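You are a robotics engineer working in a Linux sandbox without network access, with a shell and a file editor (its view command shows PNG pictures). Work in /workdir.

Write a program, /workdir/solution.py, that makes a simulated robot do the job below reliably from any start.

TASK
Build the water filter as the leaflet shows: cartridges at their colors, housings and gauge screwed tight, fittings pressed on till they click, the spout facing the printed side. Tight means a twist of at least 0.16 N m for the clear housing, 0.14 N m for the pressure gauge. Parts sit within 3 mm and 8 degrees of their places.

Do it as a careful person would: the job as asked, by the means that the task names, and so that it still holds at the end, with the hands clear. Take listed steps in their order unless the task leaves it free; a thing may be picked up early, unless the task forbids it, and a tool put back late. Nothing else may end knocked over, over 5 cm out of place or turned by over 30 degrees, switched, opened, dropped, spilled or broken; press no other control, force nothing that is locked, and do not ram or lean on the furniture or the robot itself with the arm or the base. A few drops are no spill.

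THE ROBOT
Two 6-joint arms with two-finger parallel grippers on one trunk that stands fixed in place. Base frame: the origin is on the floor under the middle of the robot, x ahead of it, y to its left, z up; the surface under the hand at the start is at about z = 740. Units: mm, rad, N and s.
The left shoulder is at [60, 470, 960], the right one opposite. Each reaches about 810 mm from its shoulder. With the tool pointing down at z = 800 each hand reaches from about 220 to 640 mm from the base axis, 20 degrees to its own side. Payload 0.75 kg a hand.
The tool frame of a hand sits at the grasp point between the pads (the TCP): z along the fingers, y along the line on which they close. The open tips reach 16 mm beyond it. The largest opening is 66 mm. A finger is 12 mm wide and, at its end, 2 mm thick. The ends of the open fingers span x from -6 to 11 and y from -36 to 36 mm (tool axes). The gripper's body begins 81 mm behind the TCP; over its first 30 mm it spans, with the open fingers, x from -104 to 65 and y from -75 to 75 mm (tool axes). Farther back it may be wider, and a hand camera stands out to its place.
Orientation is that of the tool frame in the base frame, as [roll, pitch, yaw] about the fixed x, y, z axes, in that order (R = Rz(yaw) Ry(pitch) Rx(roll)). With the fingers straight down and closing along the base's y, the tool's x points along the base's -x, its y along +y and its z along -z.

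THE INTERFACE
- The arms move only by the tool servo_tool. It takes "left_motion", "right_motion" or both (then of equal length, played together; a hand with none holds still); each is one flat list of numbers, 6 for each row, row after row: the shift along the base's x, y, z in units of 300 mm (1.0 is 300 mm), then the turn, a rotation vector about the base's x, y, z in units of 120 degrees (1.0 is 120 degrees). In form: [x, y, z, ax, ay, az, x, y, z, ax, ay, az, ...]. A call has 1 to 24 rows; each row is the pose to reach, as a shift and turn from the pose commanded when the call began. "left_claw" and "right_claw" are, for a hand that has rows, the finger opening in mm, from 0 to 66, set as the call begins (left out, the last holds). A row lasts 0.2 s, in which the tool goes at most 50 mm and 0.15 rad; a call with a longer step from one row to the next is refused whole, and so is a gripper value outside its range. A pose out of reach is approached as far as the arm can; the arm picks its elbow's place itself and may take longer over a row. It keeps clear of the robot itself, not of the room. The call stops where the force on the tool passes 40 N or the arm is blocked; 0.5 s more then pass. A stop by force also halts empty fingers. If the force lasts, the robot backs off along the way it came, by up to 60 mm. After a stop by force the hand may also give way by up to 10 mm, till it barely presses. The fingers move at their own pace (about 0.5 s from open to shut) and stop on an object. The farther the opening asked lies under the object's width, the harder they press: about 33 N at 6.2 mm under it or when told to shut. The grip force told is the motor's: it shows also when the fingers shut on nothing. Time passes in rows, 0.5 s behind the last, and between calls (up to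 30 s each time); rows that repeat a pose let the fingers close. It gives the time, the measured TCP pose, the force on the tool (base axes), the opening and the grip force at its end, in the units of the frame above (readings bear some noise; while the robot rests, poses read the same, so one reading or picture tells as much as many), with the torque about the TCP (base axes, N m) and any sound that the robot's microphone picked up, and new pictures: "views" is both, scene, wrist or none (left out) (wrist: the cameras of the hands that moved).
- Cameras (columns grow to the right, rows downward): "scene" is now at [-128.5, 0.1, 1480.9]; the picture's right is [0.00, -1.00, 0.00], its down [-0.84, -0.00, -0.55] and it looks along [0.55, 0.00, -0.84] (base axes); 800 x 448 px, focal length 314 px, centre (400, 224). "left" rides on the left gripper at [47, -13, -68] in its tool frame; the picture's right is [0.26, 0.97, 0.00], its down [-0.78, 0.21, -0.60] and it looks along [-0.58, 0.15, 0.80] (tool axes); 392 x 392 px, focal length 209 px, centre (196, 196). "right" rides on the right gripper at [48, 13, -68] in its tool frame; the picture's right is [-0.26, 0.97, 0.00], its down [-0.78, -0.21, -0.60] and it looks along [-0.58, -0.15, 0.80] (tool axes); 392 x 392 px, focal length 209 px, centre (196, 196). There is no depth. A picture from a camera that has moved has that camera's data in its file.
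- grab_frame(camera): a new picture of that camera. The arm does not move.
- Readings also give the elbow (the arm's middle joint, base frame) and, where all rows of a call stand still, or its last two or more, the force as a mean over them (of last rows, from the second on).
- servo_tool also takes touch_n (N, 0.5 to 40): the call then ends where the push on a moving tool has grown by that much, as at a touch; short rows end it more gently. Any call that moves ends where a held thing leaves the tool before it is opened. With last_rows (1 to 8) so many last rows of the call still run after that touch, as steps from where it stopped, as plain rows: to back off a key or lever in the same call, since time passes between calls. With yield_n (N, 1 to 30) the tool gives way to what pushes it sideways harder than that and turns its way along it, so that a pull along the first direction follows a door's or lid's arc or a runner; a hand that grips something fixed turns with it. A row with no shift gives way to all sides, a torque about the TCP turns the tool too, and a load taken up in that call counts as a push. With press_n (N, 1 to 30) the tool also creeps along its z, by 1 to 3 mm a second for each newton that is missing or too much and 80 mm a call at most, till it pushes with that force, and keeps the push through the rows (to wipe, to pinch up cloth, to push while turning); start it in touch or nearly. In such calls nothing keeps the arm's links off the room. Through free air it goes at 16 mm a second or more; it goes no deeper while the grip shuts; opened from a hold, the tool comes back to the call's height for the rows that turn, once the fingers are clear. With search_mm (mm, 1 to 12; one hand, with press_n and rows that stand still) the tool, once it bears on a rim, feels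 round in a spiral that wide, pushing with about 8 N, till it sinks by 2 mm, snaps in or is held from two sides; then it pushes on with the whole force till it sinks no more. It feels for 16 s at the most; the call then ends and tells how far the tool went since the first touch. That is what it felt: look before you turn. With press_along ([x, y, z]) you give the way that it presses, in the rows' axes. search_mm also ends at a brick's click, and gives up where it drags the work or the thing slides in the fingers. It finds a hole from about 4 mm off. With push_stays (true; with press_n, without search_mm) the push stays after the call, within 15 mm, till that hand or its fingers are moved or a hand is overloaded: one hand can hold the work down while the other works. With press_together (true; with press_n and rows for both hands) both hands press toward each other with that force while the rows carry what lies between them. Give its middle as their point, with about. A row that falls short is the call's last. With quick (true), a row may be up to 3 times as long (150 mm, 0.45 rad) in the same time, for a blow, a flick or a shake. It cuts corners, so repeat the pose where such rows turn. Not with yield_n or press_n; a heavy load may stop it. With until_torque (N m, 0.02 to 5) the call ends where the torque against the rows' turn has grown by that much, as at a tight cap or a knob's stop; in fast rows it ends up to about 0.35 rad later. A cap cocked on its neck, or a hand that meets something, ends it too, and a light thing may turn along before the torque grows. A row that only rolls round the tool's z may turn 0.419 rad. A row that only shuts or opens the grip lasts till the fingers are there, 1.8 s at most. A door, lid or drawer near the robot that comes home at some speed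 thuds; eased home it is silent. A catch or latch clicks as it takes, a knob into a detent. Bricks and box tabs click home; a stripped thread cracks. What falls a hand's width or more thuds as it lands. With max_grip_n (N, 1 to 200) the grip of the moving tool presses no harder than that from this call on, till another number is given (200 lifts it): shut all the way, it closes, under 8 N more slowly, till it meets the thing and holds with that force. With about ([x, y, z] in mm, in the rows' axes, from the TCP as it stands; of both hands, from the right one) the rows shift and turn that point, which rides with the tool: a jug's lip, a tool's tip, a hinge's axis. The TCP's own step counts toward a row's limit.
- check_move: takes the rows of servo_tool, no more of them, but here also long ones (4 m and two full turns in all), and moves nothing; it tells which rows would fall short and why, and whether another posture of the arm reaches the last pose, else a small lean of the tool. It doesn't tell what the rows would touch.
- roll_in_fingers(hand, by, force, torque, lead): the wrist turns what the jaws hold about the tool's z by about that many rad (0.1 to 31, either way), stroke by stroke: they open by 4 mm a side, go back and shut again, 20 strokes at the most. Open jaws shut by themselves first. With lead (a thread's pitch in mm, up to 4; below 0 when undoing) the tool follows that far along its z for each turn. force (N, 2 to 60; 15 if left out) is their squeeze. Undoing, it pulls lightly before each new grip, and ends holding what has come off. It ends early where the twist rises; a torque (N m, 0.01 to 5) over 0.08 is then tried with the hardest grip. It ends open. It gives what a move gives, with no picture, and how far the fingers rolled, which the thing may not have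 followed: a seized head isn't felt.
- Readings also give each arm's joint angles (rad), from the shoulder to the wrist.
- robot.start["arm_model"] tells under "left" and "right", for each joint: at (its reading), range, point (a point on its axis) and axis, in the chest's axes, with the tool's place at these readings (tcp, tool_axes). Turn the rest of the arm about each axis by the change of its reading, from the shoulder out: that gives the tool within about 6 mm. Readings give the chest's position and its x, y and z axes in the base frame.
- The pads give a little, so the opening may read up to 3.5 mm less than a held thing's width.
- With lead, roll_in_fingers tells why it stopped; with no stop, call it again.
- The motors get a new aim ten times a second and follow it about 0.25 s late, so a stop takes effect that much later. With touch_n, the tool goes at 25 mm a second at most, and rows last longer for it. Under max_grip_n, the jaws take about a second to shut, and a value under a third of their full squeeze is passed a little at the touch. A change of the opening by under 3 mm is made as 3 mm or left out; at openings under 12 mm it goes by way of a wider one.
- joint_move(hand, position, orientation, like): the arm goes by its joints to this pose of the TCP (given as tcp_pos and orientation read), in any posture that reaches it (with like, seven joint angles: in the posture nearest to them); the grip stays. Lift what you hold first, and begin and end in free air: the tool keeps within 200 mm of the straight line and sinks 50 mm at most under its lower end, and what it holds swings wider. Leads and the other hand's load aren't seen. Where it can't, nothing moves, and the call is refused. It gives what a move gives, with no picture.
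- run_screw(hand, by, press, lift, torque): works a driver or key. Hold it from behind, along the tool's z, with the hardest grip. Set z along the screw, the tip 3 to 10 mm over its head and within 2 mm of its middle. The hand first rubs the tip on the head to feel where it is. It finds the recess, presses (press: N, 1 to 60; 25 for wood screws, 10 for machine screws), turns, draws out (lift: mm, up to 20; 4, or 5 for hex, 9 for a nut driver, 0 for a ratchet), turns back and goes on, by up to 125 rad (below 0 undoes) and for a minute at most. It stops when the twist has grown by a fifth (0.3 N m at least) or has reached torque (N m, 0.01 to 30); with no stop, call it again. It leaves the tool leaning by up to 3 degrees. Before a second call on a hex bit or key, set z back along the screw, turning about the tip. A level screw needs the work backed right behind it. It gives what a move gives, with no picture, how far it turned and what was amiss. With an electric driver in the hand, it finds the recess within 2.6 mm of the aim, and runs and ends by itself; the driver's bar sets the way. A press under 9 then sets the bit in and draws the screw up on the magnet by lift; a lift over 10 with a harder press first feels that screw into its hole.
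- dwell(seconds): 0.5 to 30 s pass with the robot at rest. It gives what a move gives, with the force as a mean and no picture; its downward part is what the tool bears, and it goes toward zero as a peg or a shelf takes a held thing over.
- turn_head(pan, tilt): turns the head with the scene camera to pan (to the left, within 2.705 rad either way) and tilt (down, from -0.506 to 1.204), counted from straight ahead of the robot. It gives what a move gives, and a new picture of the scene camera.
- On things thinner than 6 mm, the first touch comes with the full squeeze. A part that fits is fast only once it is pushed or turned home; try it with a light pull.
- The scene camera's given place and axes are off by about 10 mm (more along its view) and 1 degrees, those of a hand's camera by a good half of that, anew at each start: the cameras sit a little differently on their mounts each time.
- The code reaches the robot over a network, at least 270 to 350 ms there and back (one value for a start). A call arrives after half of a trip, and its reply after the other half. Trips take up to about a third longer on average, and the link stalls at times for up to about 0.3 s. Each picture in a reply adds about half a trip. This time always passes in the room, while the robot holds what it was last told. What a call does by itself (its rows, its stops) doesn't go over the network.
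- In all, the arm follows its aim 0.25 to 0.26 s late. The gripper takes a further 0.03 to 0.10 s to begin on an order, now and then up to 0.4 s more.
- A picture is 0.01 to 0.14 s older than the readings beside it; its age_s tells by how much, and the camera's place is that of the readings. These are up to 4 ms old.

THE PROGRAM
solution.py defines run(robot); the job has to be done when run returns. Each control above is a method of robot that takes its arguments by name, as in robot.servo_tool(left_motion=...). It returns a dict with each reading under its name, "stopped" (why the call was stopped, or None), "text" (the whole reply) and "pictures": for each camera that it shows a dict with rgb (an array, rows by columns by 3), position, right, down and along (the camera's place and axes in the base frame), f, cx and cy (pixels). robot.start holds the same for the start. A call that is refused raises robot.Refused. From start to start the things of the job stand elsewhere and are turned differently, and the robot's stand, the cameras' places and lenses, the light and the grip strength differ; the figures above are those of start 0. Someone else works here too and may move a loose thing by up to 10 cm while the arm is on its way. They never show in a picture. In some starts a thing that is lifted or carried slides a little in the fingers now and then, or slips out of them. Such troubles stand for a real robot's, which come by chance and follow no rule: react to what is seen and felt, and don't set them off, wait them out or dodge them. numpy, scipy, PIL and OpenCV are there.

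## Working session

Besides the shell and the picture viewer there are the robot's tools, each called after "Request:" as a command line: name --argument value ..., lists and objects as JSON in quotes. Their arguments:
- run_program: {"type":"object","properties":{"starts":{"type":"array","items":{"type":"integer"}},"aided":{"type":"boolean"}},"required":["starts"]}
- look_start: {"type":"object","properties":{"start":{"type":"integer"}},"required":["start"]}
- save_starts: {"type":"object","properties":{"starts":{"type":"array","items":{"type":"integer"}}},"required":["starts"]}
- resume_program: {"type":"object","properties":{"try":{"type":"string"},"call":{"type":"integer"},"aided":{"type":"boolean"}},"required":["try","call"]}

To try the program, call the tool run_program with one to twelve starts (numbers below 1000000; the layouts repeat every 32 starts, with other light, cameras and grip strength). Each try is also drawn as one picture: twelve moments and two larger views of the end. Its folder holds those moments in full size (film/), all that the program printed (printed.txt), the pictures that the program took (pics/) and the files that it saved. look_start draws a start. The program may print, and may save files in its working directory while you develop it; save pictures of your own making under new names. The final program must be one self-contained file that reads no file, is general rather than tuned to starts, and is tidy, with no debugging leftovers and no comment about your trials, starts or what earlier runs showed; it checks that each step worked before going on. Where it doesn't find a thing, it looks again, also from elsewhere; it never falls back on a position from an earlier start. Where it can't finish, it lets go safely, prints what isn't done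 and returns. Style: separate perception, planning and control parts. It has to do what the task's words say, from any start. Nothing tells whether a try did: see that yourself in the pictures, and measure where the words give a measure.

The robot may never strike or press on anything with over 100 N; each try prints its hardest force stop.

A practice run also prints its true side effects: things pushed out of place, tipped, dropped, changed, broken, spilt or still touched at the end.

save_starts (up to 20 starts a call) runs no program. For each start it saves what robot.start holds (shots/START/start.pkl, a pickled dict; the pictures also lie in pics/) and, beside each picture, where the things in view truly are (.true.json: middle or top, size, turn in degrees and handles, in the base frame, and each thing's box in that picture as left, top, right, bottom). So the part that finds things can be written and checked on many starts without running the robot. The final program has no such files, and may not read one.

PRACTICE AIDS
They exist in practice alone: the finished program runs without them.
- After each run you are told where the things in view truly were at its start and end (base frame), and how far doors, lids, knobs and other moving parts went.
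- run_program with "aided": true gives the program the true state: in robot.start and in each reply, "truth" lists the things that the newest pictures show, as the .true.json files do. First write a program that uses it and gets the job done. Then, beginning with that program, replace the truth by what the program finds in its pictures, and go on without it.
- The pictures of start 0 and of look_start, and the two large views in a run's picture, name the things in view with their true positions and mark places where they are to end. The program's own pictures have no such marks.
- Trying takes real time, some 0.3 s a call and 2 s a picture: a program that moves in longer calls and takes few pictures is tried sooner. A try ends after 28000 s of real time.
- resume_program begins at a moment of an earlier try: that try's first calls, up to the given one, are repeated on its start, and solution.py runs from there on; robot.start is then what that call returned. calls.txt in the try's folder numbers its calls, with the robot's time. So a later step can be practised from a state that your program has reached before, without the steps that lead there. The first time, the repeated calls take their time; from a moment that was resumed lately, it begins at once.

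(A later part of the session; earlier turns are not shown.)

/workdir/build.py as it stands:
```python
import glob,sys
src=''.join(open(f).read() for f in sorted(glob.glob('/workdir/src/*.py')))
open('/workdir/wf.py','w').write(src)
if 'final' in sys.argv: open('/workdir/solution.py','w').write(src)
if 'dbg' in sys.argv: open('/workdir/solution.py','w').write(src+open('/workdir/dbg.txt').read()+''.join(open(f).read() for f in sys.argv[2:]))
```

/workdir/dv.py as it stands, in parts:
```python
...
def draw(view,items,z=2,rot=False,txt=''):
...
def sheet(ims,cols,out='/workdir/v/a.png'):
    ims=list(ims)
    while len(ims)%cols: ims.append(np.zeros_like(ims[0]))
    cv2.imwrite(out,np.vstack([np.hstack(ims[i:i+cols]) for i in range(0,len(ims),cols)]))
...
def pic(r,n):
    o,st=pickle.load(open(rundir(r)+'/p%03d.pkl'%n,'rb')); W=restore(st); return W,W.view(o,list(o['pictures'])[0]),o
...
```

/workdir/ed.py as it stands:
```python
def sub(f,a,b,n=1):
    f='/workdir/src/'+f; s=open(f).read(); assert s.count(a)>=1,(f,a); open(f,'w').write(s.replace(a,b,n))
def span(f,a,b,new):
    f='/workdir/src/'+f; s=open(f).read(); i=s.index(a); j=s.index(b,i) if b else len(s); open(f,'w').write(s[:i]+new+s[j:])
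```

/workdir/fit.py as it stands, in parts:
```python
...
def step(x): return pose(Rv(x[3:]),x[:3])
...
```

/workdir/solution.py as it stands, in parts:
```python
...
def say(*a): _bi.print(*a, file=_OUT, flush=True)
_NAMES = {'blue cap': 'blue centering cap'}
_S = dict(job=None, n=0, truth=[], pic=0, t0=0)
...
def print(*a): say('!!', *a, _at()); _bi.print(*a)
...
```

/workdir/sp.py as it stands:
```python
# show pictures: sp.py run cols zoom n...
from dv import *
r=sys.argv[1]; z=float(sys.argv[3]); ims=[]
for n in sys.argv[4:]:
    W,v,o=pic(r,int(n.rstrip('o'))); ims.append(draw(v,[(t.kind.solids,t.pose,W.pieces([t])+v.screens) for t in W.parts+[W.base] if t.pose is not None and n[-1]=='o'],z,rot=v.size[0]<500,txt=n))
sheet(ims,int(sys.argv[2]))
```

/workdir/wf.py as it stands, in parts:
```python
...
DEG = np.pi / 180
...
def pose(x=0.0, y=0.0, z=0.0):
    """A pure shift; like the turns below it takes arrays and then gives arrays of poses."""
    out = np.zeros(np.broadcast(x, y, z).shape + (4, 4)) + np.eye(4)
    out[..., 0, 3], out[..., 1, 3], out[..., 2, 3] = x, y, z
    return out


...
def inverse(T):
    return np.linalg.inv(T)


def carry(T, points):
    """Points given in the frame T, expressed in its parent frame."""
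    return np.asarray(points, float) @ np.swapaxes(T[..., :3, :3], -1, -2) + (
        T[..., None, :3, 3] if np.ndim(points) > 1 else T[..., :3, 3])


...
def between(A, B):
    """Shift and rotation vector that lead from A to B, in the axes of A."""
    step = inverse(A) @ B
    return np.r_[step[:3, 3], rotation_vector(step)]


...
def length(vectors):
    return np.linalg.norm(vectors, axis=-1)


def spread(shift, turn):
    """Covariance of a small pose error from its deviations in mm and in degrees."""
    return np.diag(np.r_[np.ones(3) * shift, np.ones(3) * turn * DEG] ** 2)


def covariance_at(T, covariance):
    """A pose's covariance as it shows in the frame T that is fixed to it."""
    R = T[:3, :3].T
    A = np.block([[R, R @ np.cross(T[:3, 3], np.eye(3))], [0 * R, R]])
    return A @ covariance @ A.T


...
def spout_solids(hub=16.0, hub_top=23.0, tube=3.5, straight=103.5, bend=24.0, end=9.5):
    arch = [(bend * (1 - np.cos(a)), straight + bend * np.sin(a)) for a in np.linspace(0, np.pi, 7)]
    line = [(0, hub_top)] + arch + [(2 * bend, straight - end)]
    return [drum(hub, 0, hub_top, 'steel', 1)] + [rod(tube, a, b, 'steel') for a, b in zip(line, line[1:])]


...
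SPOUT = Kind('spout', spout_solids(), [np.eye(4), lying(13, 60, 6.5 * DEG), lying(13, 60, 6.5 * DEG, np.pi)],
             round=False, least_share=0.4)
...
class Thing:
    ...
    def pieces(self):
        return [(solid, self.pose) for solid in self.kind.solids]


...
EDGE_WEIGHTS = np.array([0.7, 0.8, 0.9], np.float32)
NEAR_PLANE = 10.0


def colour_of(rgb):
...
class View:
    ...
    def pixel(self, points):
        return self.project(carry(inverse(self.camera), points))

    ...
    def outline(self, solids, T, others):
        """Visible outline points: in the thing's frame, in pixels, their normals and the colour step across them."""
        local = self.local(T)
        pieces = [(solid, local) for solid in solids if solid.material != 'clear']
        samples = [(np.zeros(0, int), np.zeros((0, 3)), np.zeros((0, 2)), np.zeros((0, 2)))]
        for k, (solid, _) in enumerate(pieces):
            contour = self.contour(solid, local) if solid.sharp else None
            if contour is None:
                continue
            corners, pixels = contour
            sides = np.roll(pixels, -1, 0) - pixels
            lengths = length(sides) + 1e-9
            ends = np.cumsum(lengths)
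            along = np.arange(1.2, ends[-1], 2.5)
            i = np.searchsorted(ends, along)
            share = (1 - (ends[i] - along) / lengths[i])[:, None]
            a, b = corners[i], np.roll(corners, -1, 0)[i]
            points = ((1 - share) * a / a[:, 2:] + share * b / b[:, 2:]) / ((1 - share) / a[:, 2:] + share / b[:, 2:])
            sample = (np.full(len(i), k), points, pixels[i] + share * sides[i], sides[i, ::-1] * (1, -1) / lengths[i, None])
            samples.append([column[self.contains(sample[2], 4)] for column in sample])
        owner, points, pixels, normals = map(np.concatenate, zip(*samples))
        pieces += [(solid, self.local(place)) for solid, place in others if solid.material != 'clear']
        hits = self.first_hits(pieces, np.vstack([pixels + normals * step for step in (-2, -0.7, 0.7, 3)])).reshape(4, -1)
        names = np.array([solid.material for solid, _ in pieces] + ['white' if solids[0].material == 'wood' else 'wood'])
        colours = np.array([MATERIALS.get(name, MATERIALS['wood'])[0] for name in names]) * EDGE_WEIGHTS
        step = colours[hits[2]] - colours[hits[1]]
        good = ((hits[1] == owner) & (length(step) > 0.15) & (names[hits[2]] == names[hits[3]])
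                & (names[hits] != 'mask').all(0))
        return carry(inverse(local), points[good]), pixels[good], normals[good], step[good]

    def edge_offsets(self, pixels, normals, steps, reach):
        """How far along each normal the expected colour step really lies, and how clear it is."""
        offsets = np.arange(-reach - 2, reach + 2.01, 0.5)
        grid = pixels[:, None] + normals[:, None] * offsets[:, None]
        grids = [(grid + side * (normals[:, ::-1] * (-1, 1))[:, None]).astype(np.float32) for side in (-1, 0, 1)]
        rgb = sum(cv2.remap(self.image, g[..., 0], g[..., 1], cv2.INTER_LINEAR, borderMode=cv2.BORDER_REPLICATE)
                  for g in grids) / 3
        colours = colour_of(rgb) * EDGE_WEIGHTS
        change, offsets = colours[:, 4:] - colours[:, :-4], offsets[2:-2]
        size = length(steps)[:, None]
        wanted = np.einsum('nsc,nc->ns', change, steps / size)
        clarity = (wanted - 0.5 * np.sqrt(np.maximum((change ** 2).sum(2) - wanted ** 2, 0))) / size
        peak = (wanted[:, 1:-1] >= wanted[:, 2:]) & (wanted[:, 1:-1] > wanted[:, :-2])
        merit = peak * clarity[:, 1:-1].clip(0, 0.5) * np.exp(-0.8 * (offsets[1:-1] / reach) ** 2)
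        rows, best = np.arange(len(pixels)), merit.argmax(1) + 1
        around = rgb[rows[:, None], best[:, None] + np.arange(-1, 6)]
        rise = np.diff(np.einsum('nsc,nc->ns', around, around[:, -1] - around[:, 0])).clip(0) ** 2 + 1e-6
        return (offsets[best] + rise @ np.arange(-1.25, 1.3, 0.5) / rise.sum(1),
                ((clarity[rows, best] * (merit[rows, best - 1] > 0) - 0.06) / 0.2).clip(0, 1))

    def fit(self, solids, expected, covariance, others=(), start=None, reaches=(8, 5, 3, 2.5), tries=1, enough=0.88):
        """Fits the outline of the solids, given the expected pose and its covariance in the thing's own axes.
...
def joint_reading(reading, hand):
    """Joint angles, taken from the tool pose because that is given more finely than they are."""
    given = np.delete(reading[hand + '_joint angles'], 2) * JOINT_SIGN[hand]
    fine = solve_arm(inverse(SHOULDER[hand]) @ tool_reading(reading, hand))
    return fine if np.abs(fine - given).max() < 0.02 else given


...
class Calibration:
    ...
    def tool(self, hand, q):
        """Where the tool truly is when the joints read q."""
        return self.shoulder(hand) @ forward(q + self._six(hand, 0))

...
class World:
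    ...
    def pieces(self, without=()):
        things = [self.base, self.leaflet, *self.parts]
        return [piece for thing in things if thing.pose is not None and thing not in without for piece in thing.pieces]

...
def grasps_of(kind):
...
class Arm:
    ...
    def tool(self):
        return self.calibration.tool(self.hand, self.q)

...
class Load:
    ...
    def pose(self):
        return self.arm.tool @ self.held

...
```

```bash
cd /workdir; for s in 0 6; do echo == $s; grep -v "discover" runs/027_start$s/t.txt | cut -c1-150 | sed -n '/STEP spout/,$p' | grep -v "base p" | head -48; done
```

```text
== 0
STEP spout  [75 p16 212s]
    refine p18 spout r25 share 0.74 n151 [ 415. -352.] rest 1 notruth
  pick spout right cost 7.2 grasp 73 w 34 lean 39>60 to [ 355. -465.] rest 0 [79 p18 220s]
    refine p19 spout r5 share 0.71 n156 [ 415.1 -351.7] rest 1 notruth
    glide left -0.1 [-0.6  1.1  0.1 -0.  -0.4  0. ] F -0.6 [86 p19 230s]
    gripped w 32.7 err [-0.1 -0.7  0.4 -0.1 -0.2 -0.4] q [ 10.  28. 131. 120.  26.  58.] [88 p19 233s]
    held p20 spout share 0.54 n110 [ 0.8  2.7 -0.1  5.8 -2.4 -0.3] notruth
    glide left 7.6 [-0.6  0.9 -7.6  0.2 -0.5  0.1] F 8.5 [95 p20 261s]
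STEP spout  [98 p20 267s]
    refine p22 spout r5 share 0.44 n43 [ 348.7 -466.7] rest 0 notruth
    refine p22 pressure gauge r25 share 0.92 n47 [ 400.8 -261.4] rest 0 est-true [-0.9 -1.7  0.2] tilt 0/0
  pick spout right cost 0.1 grasp 56 w 8 lean 0>0 to [319.4 -42. ] rest None [104 p22 281s]
    refine p23 spout r5 share 0.58 n60 [ 352.1 -464.5] rest 0 notruth
    glide left -0.0 [ 0.4  0.1  0.   0.2 -0.  -0.1] F 0.9 [112 p23 289s]
    gripped w 7.9 err [ 0.5  0.1  0.4  0.1 -0.   0.2] q [  2.   5. 130.  -2.  48. -46.] [113 p23 291s]
    held p24 spout share 0.49 n84 [ 1.3  0.7 -0.6  0.3 -2.2  1.3] notruth
    enter left 2.3 [ 2.2  0.1  1.7  0.3 -0.2 -0. ] F 11.1 q [60. 34. 75. -3. 74. 82.] [135 p24 324s]
    held p25 spout share 0.49 n79 [-5.1  1.   1.5  0.6  2.3  1. ] notruth
    enter left 3.5 [-0.2 -1.5  0.5  0.   0.2 -0.2] F 11.0 q [59. 34. 74. -1. 73. 81.] [150 p25 347s]
    held p26 spout share 0.43 n67 [ 3.  -0.3 -1.2 -0.1 -1.9 -0.7] notruth
    enter left 2.0 [ 0.6  0.4  2.   0.1 -0.2 -0. ] F 10.0 q [60. 34. 75. -3. 73. 82.] [171 p26 380s]
    held p27 spout share 0.52 n81 [-1.3 -0.  -0.8 -0.1 -0.3  1.1] notruth
    enter left -0.5 [ 1.   2.4  4.5  0.6 -0.2  0.1] F -0.3 q [60. 34. 75. -3. 73. 83.] [183 p27 396s]
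    glide left -0.2 [-0.2  0.2  0.2  0.5 -0.2 -0. ] F 1.5 [186 p27 401s]
    held p28 spout share 0.40 n60 [-6.1  2.   0.3  1.2  3.8 -0. ] notruth
    press False dz -9.8 F 18.0 [194 p28 419s]
    measure p29 spout share 0.45 n47 [-0.1 -0.  -0.5  0.1 -0.2  1. ] notruth
STEP spout part [198 p29 427s]
    enter left 8.3 [ 0.1  0.  -2.3  0.1 -0.2 -0.1] F 6.1 q [59. 33. 68. -1. 81.  1.] [210 p30 446s]
    press False dz -11.2 F 20.2 [217 p30 459s]
!! Trying again: the spout does not click [217 p30 459s]
STEP spout part [223 p30 469s]
    enter left -0.2 [ 0.9 -1.2  6.2  0.4 -0.3 -0.2] F -2.2 q [59. 34. 69. -1. 80.  2.] [243 p31 489s]
    press False dz -8.2 F 0.1 [244 p31 490s]
!! Trying again: the spout does not click [244 p31 490s]
STEP spout part [250 p31 499s]
    enter left -1.4 [ 0.6  2.3  7.4  1.2 -0.7  0.2] F -0.5 q [59. 34. 69. -1. 81.  2.] [270 p32 519s]
    press False dz -7.9 F -0.5 [271 p32 520s]
!! Trying again: the spout does not click [271 p32 520s]
STEP spout part [277 p32 528s]
    enter left -0.3 [ 0.9 -0.1  6.3  0.6 -0.5 -0.1] F -0.7 q [59. 34. 69. -1. 80.  2.] [285 p33 538s]
    press False dz -8.5 F 0.2 [286 p33 538s]
!! Trying again: the spout does not click [286 p33 538s]
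STEP spout part [292 p33 546s]
    enter left -2.3 [ 1.8  2.5  8.3  1.5 -0.9 -0.2] F -1.2 q [59. 34. 69. -1. 81.  2.] [311 p34 564s]
    press False dz -8.4 F -0.6 [312 p34 564s]
!! Trying again: the spout does not click [312 p34 564s]
STEP spout part [318 p34 572s]
== 6
STEP spout  [79 p16 204s]
    refine p18 spout r25 share 0.75 n176 [ 313.  -424.4] rest 1 notruth
    refine p18 red port cap r25 share 0.92 n36 [ 362.8 -449.1] rest 0 est-true [ 2.4 -0.2  0.5] tilt 0/0
  pick spout right cost 7.6 grasp 103 w 34 lean 44>55 to [490.  60.] rest 0 [82 p18 214s]
    refine p19 spout r5 share 0.60 n150 [ 312.7 -424.3] rest 1 notruth
    glide left 0.1 [ 1.8 -0.  -0.1  0.   0.1 -0. ] F 0.7 [91 p19 220s]
    gripped w 32.8 err [-0.3  0.4  0.2 -0.2  0.4  0.1] q [  2.  34. 120.   9.  70. -12.] [94 p19 224s]
    held p20 spout share 0.44 n55 [-0.2 -2.1 -0.1 -0.4  3.2  1.9] notruth
    glide left 1.8 [-0.1 -0.1 -1.8 -0.   0.1  0.3] F 4.0 [117 p20 268s]
STEP spout  [120 p20 273s]
    refine p22 spout r5 share 0.58 n83 [491.1  56.7] rest 0 notruth
  pick spout left cost 0.4 grasp 57 w 8 lean 10>10 to [338.  160.5] rest None [127 p22 288s]
    refine p23 spout r5 share 0.54 n85 [490.7  56.7] rest 0 notruth
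    glide left -0.9 [ 1.  -1.3  0.9 -0.2 -0.4 -0.2] F -0.1 [132 p23 295s]
    gripped w 8.2 err [-0.7  0.1  0.9 -0.2 -0.1  0.1] q [-45.  52.  49.   3.  69. -21.] [135 p23 297s]
      STOP stopped in row 6 (left hand): the held thing left the tool; the commanded pose is now the 
!! Trying again: stopped in row 6 (left hand): the held thing left the tool; the commanded pose is now the measured one [137 p23 300s]
STEP spout  [142 p23 308s]
    refine p25 spout r25 share 0.51 n90 [499.1  53.2] rest 0 notruth
  pick spout left cost 0.5 grasp 57 w 8 lean 10>10 to [338.1 160.5] rest None [146 p25 321s]
    refine p26 spout r5 share 0.45 n73 [501.9  52.1] rest 0 notruth
    glide left -2.9 [ 1.2 -1.3  2.9 -0.3 -0.6 -0. ] F -1.9 [154 p26 330s]
    gripped w 7.8 err [ 0.9 -0.6 -0.4 -0.5 -0.1 -0.1] q [-44.  55.  43.   3.  73. -20.] [157 p26 332s]
    held p27 spout FAIL 
    enter left 3.3 [-0.1 -1.1  0.7 -0.2 -0.3  0.2] F 10.6 q [-44.  22.  95. -10.  68. 127.] [173 p27 364s]
    held p28 spout FAIL 
    enter left 3.0 [-0.2  1.7  1.  -0.  -0.2  0.1] F 10.4 q [-44.  22.  95. -10.  68. 126.] [186 p28 384s]
    held p29 spout FAIL 
    enter left 3.0 [-0.4 -1.5  1.  -0.2 -0.2 -0.2] F 9.8 q [-44.  22.  96. -10.  68. 126.] [209 p29 414s]
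    held p30 spout FAIL 
    enter left 2.8 [-1.   0.2  1.2  0.4 -0.1 -0.2] F 10.2 q [-44.  22.  96. -10.  68. 127.] [225 p30 437s]
    held p31 spout share 0.41 n102 [ 2.9 -2.9 -0.  -1.8 -0.2  0.6] notruth
    enter left 3.2 [-0.1 -0.7  0.8 -0.1 -0.  -0.1] F 9.9 q [-45.  22.  95.  -9.  70. 125.] [237 p31 455s]
    held p32 spout share 0.43 n110 [ 0.1  0.2  1.4 -0.   1.   0.5] notruth
    enter left 4.4 [-0.  -0.5 -0.4 -0.1 -0.2  0. ] F 9.3 q [-45.  22.  95.  -8.  69. 125.] [262 p32 490s]
    held p33 spout share 0.45 n119 [ 4.2  2.   5.6  0.9 -0.7  2.8] notruth
    enter left 9.4 [-2.3  2.3 -5.4  0.7  0.6  0. ] F 12.4 q [-46.  22.  96.  -9.  68. 128.] [276 p33 512s]
    held p34 spout share 0.46 n117 [-4.4  1.   1.9  0.5  2.3 -0.9] notruth
    glide left 9.5 [ 0.   0.6 -9.5  0.2  0.1 -0.1] F 3.6 [283 p34 530s]
!! Trying again: the spout does not go on [286 p34 534s]
STEP spout  [292 p34 542s]
    refine p36 spout r5 share 0.52 n76 [500.5  51.9] rest 0 notruth
  pick spout left cost 0.5 grasp 57 w 8 lean 10>10 to [338.  160.5] rest None [296 p36 550s]
    refine p37 spout r5 share 0.45 n76 [502.8  50.7] rest 0 notruth
    glide left -2.9 [ 2.  -0.8  2.9 -0.2 -0.7 -0. ] F -0.5 [304 p37 558s]
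    gripped w 7.8 err [-0.3 -0.2 -0.1 -0.3  0.1  0.1] q [-44.  55.  42.   2.  73. -16.] [308 p37 562s]
    held p38 spout share 0.41 n105 [ 2.2 -2.4 -2.6 -1.3 -0.2  0.7] notruth
    enter left 1.2 [-0.2  1.2  2.8 -0.2 -0.4 -0.2] F 10.1 q [-45.  23.  94.  -9.  70. 126.] [324 p38 590s]
```

```bash
cd /workdir && for s in 3 5 6; do echo == $s; grep "drag\|Trying\|base p" runs/027_start$s/t.txt | cut -c1-150 | head -14; done;  grep -v "discover" runs/027_start5/t.txt | cut -c1-150 | sed -n '/STEP spout/,$p' | grep -v "base p" | head -30
```

```text
== 3
    base p1 share 0.99 n240 moved [2.3 1.2 0. ] est-true [-9.5 18.7] 0.8
    base p15 share 0.99 n240 moved [ 0.1 -0.  -0. ] est-true [-2.4  1.8] 0.4
  drag right [426.6 -39.2] [332.3  30.7] turn -90 lean 0 [97 p21 238s]
    base p22 share 0.96 n489 moved [0.1 0.1 0.1] est-true [-2.5  1.7] 0.5
    dragged [-0.1  3.5  0.   0.   0.  -2.2] [128 p22 294s]
    base p23 share 0.91 n242 moved [10.5  3.9 19.9] est-true [-1.8  1.8] 0.1
  drag left [326.2  41.8] [326.7  32.1] turn -20 lean 0 [132 p23 301s]
    base p24 share 0.97 n540 moved [-0.3  0.2  0.2] est-true [-1.9  1.4] 0.3
    dragged [-0.4  0.   0.   0.   0.  -0.9] [164 p24 351s]
    base p25 share 0.99 n264 moved [10.1  1.9 20. ] est-true [-1.9  1.9] 0.2
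    base p26 share 0.98 n262 moved [ 0. -0.  0.] est-true [-1.9  1.9] 0.2
!! Trying again: the spout is not where it was [175 p27 380s]
    base p28 share 0.99 n263 moved [-0. -0. -0.] est-true [-1.9  1.9] 0.2
!! Trying again: the spout is not where it was [190 p29 417s]
== 5
    base p1 share 0.97 n206 moved [10.2 -1.1  0.4] est-true [-13.5  -8.6] 0.1
    base p14 share 0.98 n206 moved [-0.1  0.3  0. ] est-true [-3.2 -1.5] 0.3
  drag left [494.8 156.5] [474.5 201.4] turn 10 lean 0 [40 p14 143s]
    base p15 share 0.94 n553 moved [0.7 0.4 0.1] est-true [-3.6 -0.8] 0.3
    dragged [1.2 0.5 0.  0.  0.  0.5] [70 p15 201s]
    base p16 share 0.98 n206 moved [-4.7 -1.5 -6.2] est-true [-3.  -1.9] -0.4
    base p17 share 0.97 n205 moved [-0.1  0.1  0. ] est-true [-3.1 -2. ] -0.4
    base p21 share 0.97 n206 moved [-0.  0.  0.] est-true [-3.1 -2.1] -0.4
    base p25 share 0.98 n207 moved [-0.  0.  0.] est-true [-3.1 -2.1] -0.4
    base p29 share 0.97 n206 moved [-0.  0.  0.] est-true [-3.2 -2.1] -0.4
    base p33 share 0.98 n207 moved [-0.  0.  0.] est-true [-3.2 -2.1] -0.4
    base p37 share 0.97 n206 moved [-0.  0.  0.] est-true [-3.2 -2.1] -0.4
    base p40 share 0.96 n307 moved [ 0.5 -0.   0.1] est-true [-3.2 -1.6] -0.3
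    base p41 share 0.97 n333 moved [ 0.   0.3 -0.1] est-true [-3.5 -1.6] -0.4
== 6
    base p1 share 0.98 n237 moved [ 3.8  2.3 -0.3] est-true [-1.6 -9.8] -0.5
    base p14 share 0.98 n237 moved [ 0.1  0.1 -0. ] est-true [0.1 1.2] 0.3
  drag right [370.1 -16.8] [333.5  24.4] turn -40 lean 0 [40 p14 135s]
    base p15 share 0.94 n477 moved [-0.2 -0.2 -0.1] est-true [0.4 1.2] 0.2
    dragged [-1.6  1.6  0.   0.   0.  -0.6] [75 p15 196s]
    base p16 share 0.84 n206 moved [ 5.3  8.2 23.9] est-true [0.5 1.7] -0.4
    base p17 share 0.98 n237 moved [-0.1 -0.1  0.1] est-true [0.7 1.6] -0.3
    base p21 share 0.98 n238 moved [-0.1 -0.1  0. ] est-true [0.8 1.6] -0.2
!! Trying again: stopped in row 6 (left hand): the held thing left the tool; the commanded pose is now the measured one [137 p23 300s]
    base p24 share 0.98 n238 moved [-0.  -0.1  0. ] est-true [0.9 1.6] -0.2
    base p27 share 0.86 n237 moved [ 0.1  0.4 -0. ] est-true [0.5 1.6] -0.2
    base p28 share 0.86 n233 moved [-0.1 -0.1  0.1] est-true [0.6 1.5] -0.1
    base p29 share 0.86 n237 moved [ 0.   0.1 -0. ] est-true [0.5 1.5] -0.1
    base p30 share 0.86 n234 moved [-0.2 -0.1  0.1] est-true [0.7 1.3] -0.1
STEP spout  [73 p16 208s]
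    refine p18 spout r25 share 0.67 n144 [ 357.6 -332.7] rest 1 notruth
  pick spout right cost 11.8 grasp 72 w 34 lean 44>55 to [ 340. -195.] rest 0 [76 p18 217s]
    refine p19 spout r5 share 0.60 n150 [ 357.8 -332. ] rest 1 notruth
    glide left 0.1 [ 1.1 -0.5 -0.1  0.2 -0.3 -0.2] F 0.7 [81 p19 223s]
    gripped w 32.8 err [-1.3  0.4 -0.1 -0.3 -0.1  0.2] q [  8.  28. 138. 116.  37.  39.] [85 p19 228s]
    held p20 spout share 0.67 n124 [-0.2  1.7  3.4 -9.3  4.1  0.8] notruth
    glide left 7.0 [-0.8 -0.6 -7.  -0.3  1.   0.7] F 5.0 [94 p20 255s]
STEP spout  [97 p20 260s]
    refine p22 spout r5 share 0.51 n73 [ 338.4 -208.6] rest 0 notruth
    refine p22 clear housing r25 share 0.84 n90 [ 627.5 -305. ] rest 1 notruth
  pick spout right cost 7.5 grasp 56 w 8 lean 0>0 to [ 340. -195.] rest 0 [104 p22 278s]
    refine p23 spout r5 share 0.52 n65 [ 337.7 -201.7] rest 0 notruth
    glide left -0.1 [ 0.4  0.6  0.1  0.2 -0.4 -0. ] F 0.2 [116 p23 296s]
    gripped w 7.8 err [ 0.   0.4  0.8  0.  -0.2 -0. ] q [ 43.  19. 109.   3.  52. -69.] [117 p23 297s]
    held p24 spout share 0.55 n103 [-5.2  1.   1.1  0.5  1.4  3.2] notruth
    glide left 3.3 [-0.9 -0.2 -3.3  0.   0.1  0.1] F 10.6 [123 p24 308s]
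STEP spout  [126 p24 312s]
    refine p26 spout r5 share 0.54 n79 [ 346.3 -204.2] rest 0 notruth
  pick spout right cost 7.5 grasp 56 w 8 lean 0>0 to [ 340. -195.] rest 0 [133 p26 327s]
    refine p27 spout r5 share 0.53 n60 [ 344.5 -201.3] rest 0 notruth
    glide left -0.3 [ 0.6  0.3  0.3  0.2 -0.1  0. ] F 1.5 [145 p27 345s]
    gripped w 8.0 err [ 0.6  0.4  1.3  0.1 -0.1  0.1] q [ 43.  19. 108.   3.  53. -74.] [146 p27 348s]
    held p28 spout share 0.52 n97 [-7.2  0.2  1.5 -0.1  2.2  3.2] notruth
    glide left 3.8 [-0.2 -0.4 -3.8 -0.   0.   0.1] F 6.2 [151 p28 359s]
STEP spout  [154 p28 364s]
    refine p30 spout r5 share 0.50 n72 [ 346.1 -204.2] rest 0 notruth
  pick spout right cost 7.5 grasp 56 w 8 lean 0>0 to [ 340. -195.] rest 0 [161 p30 381s]
    refine p31 spout r5 share 0.48 n55 [ 344.4 -201.3] rest 0 notruth
    glide left -0.4 [ 0.5  0.8  0.4 -0.1  0.1  0.1] F 0.9 [172 p31 398s]
```

```bash
cd /workdir && python3 sp.py 027_start0 4 1.2 19o 20o 22o 23o 24o 28o 29o 30o
```

```text
(no output)
```

View /workdir/v/a.png

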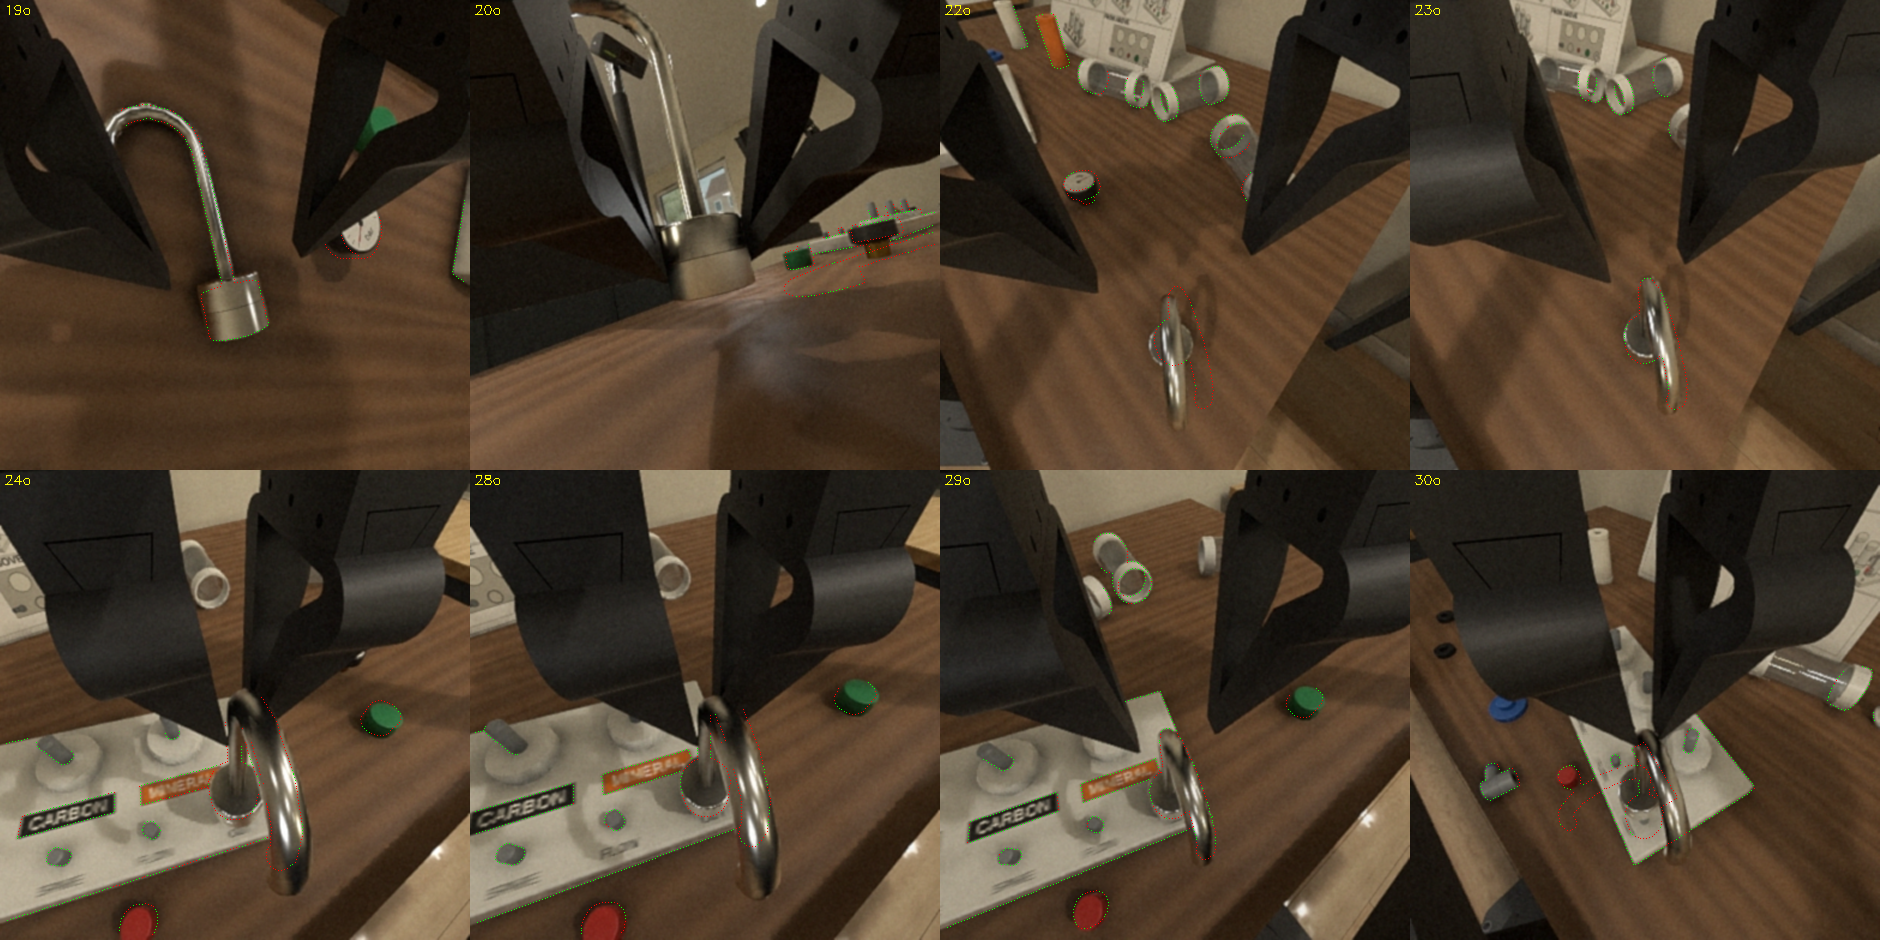

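```bash
cd /workdir && sed -i "s/_NAMES = {'blue cap': 'blue centering cap'}/_NAMES = {'blue cap': 'blue centering cap', 'spout': 'chrome spout'}/" dbg.txt && cat > t13.py <<'E'
from dv import *
for r,ns in (('027_start0',range(18,32)),('027_start6',range(18,36)),('027_start5',range(18,42))):
  print(r)
  for n in ns:
    W,v,o=pic(r,n); t=[t for t in o.get('truth',[]) if 'spout' in t['name']]; th=[t for t in W.parts if t.kind is SPOUT][0]
    if t and list(o['pictures'])[0]!='scene': 
        t=t[0]; print(n,{k:t[k] for k in t if k not in('name','box','picture')}, 'est',None if th.pose is None else th.pose[:3,3])
E
python3 t13.py | cut -c1-260
```

```text
027_start0
027_start6
027_start5
```

```bash
cd /workdir && cat > t14.py <<'E'
from dv import *
for n in (18,19,20,22,24):
    W,v,o=pic('027_start0',n); print(n,[t['name'] for t in o.get('truth',[])], list(o.keys())[-6:])
print(o['truth'][0])
E
python3 t14.py | cut -c1-600; grep -l spout shots/*/pics/*.true.json | head -5; grep -h -A12 spout $(grep -l spout shots/*/pics/*.true.json | head -1) | head -30 | cut -c1-300
```

```text
18 ['filter base', 'rubber seal', 'white cartridge', 'blue centering cap', 'rubber seal', 'black cartridge', 'blue centering cap', 'rubber seal', 'orange cartridge', 'blue centering cap', 'inlet elbow', 'red port cap', 'green flow knob', 'pressure gauge', 'clear housing', 'clear housing'] ["right joints allow a turn about the tool's z of", 'chest position', 'chest axes', 'head pan, tilt', 'truth', 'pictures']
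19 ['filter base', 'rubber seal', 'white cartridge', 'blue centering cap', 'rubber seal', 'black cartridge', 'blue centering cap', 'rubber seal', 'orange cartridge', 'blue centering cap', 'inlet elbow', 'red port cap', 'green flow knob', 'pressure gauge', 'clear housing', 'clear housing'] ["right joints allow a turn about the tool's z of", 'chest position', 'chest axes', 'head pan, tilt', 'truth', 'pictures']
20 ['filter base', 'rubber seal', 'white cartridge', 'blue centering cap', 'rubber seal', 'black cartridge', 'blue centering cap', 'rubber seal', 'orange cartridge', 'blue centering cap', 'inlet elbow', 'red port cap', 'green flow knob', 'pressure gauge', 'clear housing', 'clear housing'] ["right joints allow a turn about the tool's z of", 'chest position', 'chest axes', 'head pan, tilt', 'truth', 'pictures']
22 ['filter base', 'rubber seal', 'white cartridge', 'blue centering cap', 'rubber seal', 'black cartridge', 'blue centering cap', 'rubber seal', 'orange cartridge', 'blue centering cap', 'inlet elbow', 'red port cap', 'green flow knob', 'pressure gauge', 'clear housing', 'clear housing'] ["right joints allow a turn about the tool's z of", 'chest position', 'chest axes', 'head pan, tilt', 'truth', 'pictures']
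24 ['filter base', 'rubber seal', 'white cartridge', 'blue centering cap', 'rubber seal', 'black cartridge', 'blue centering cap', 'rubber seal', 'orange cartridge', 'blue centering cap', 'inlet elbow', 'red port cap', 'green flow knob', 'pressure gauge', 'clear housing', 'clear housing'] ["right joints allow a turn about the tool's z of", 'chest position', 'chest axes', 'head pan, tilt', 'truth', 'pictures']
{'name': 'filter base', 'centre': [391.0, 64.0, 775.0], 'size': [300.0, 136.0, 70.0], 'yaw': -107.0, 'tilt': 0, 'foot_top_z': [740.0, 810.0]}
```

```bash
cd /workdir && cat > t15.py <<'E'
from dv import *
ims=[]
for r,n in (('027_start0',20),('027_start5',20),('027_start6',20),('027_start6',23),('027_start6',27),('027_start5',24)):
    W,v,o=pic(r,n); h=list(o['pictures'])[0]; tool=W.calibration.tool(h,joint_reading(o,h)); th=[t for t in W.parts if t.kind is SPOUT][0]
    it=[]
    if o[h+'_gripper_width']<34 and n!=23:
        th.pose=tool@inverse(grasps_of(SPOUT)[{'027_start020':73,'027_start520':72,'027_start620':103,'027_start627':57,'027_start524':56}[r+str(n)]].tool)
        it=[(SPOUT.solids,th.pose,W.pieces([th])+v.screens)]
    ims.append(draw(v,it,1.6,True,r+' %d'%n))
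sheet(ims,3)
E
python3 t15.py
```

```text
(no output)
```

View /workdir/v/a.png

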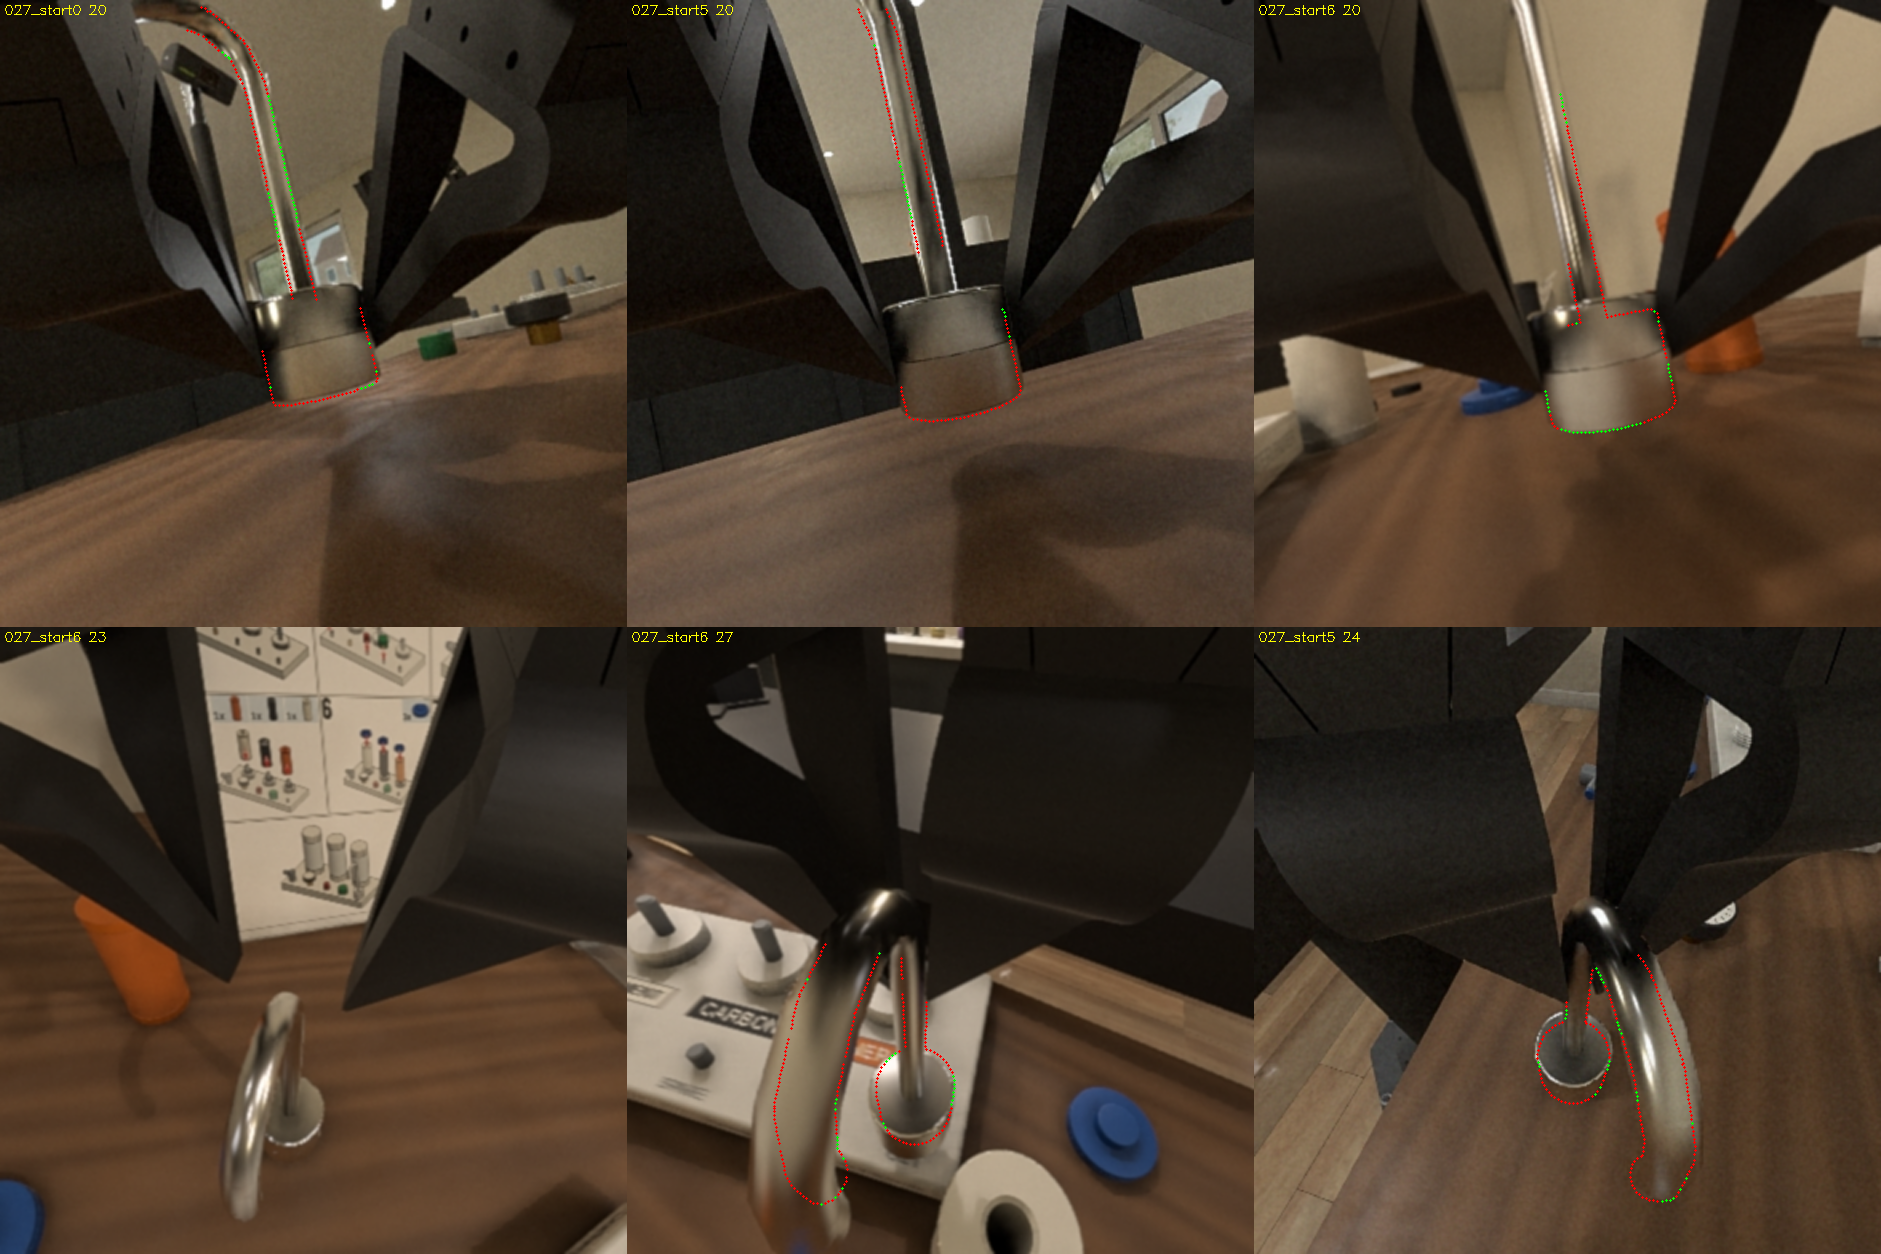

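```bash
cd /workdir && python3 - <<'E'
from ed import *
sub('20_view.py',"""        good = ((hits[1] == owner) & (length(step) > 0.15) & (names[hits[2]] == names[hits[3]])
                & (names[hits] != 'mask').all(0))
""","""        mirror = (names[hits[1]] == 'steel') & (names[hits[2]] != 'steel')
        good = ((hits[1] == owner) & ((length(step) > 0.15) | mirror) & (names[hits[2]] == names[hits[3]])
                & (names[hits] != 'mask').all(0))
        step[mirror & FREE[0]] = np.nan
""")
sub('20_view.py',"NEAR_PLANE = 10.0\n","NEAR_PLANE = 10.0\nFREE = [True]\n")
sub('20_view.py',"""        size = length(steps)[:, None]
        wanted = np.einsum('nsc,nc->ns', change, steps / size)
""","""        size = np.nan_to_num(length(steps), nan=0.45)[:, None]
        wanted = np.where(np.isnan(steps[:, :1]), length(change), np.einsum('nsc,nc->ns', change, steps / size))
""")
E
cat > t16.py <<'E'
from dv import *
import wf
from scipy.optimize import minimize
def setk(*p):
    SPOUT.solids=spout_solids(*p)
S=[]
for r,n,g in (('027_start0',20,73),('027_start5',20,72),('027_start6',20,103),('027_start6',27,57),('027_start5',24,56),('027_start0',24,56),('027_start6',23,None),('027_start0',23,None),('027_start0',19,None),('027_start6',19,None),('027_start5',19,None),('027_start5',23,None)):
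    W,v,o=pic(r,n); h=list(o['pictures'])[0]; tool=W.calibration.tool(h,joint_reading(o,h)); th=[t for t in W.parts if t.kind is SPOUT][0]
    if g: th.pose=tool@inverse(grasps_of(SPOUT)[g].tool)
    else: th.pose=[t for t in pic(r,n+1)[0].parts if t.kind is SPOUT][0].pose
    S.append((W,v,th,g))
ims=[]
setk(*map(float,sys.argv[1:]))
for W,v,th,g in S:
    oth=W.pieces([th])+v.screens
    cov=spread((1,1,1),(1,1,2)) if g else covariance_at(SPOUT.rests[th.rest],spread((3,3,.2),(.3,.3,5)))
    f=v.fit(SPOUT.solids,th.pose,cov,oth,tries=8,enough=1)
    print('%.2f'%f.share,between(th.pose,f.pose)/np.repeat((1,DEG),3))
    im=draw(v,[(SPOUT.solids,f.pose,oth)],2,True); c=(391-v.pixel(carry(f.pose,(10,0,60 if th.rest==0 or not g else 30))))*2; x,y=np.clip(c-(160,270),0,(464,244)).astype(int)
    ims.append(im[y:y+540,x:x+320])
sheet(ims,6)
E
python3 t16.py 17 26 4.5 103.5 24 9.5
```

```text
0.63 [-0.44 -0.21  0.24  2.18 -0.17 -1.01]
0.93 [ 0.05 -0.01  0.72  0.23 -1.01  0.04]
0.69 [-0.26  0.4   0.79 -0.02  2.17 -0.11]
0.52 [ 1.52 -0.14  1.09 -0.42  0.51 -0.06]
0.76 [-1.49  0.26  1.   -0.02  0.2   0.36]
0.66 [-0.08  1.84 -0.72  0.87  1.12  0.02]Traceback (most recent call last):
  File "/workdir/t16.py", line 17, in <module>
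    f=v.fit(SPOUT.solids,th.pose,cov,oth,tries=8,enough=1)
  File "/workdir/wf.py", line 680, in fit
    fit = self.converge(solids, expected, covariance, others, start @ twist(offset), reaches)
                                                              ~~~~~~^~~~~~~~~~~~~~~
ValueError: matmul: Input operand 0 does not have enough dimensions (has 0, gufunc core with signature (n?,k),(k,m?)->(n?,m?) requires 1)
```

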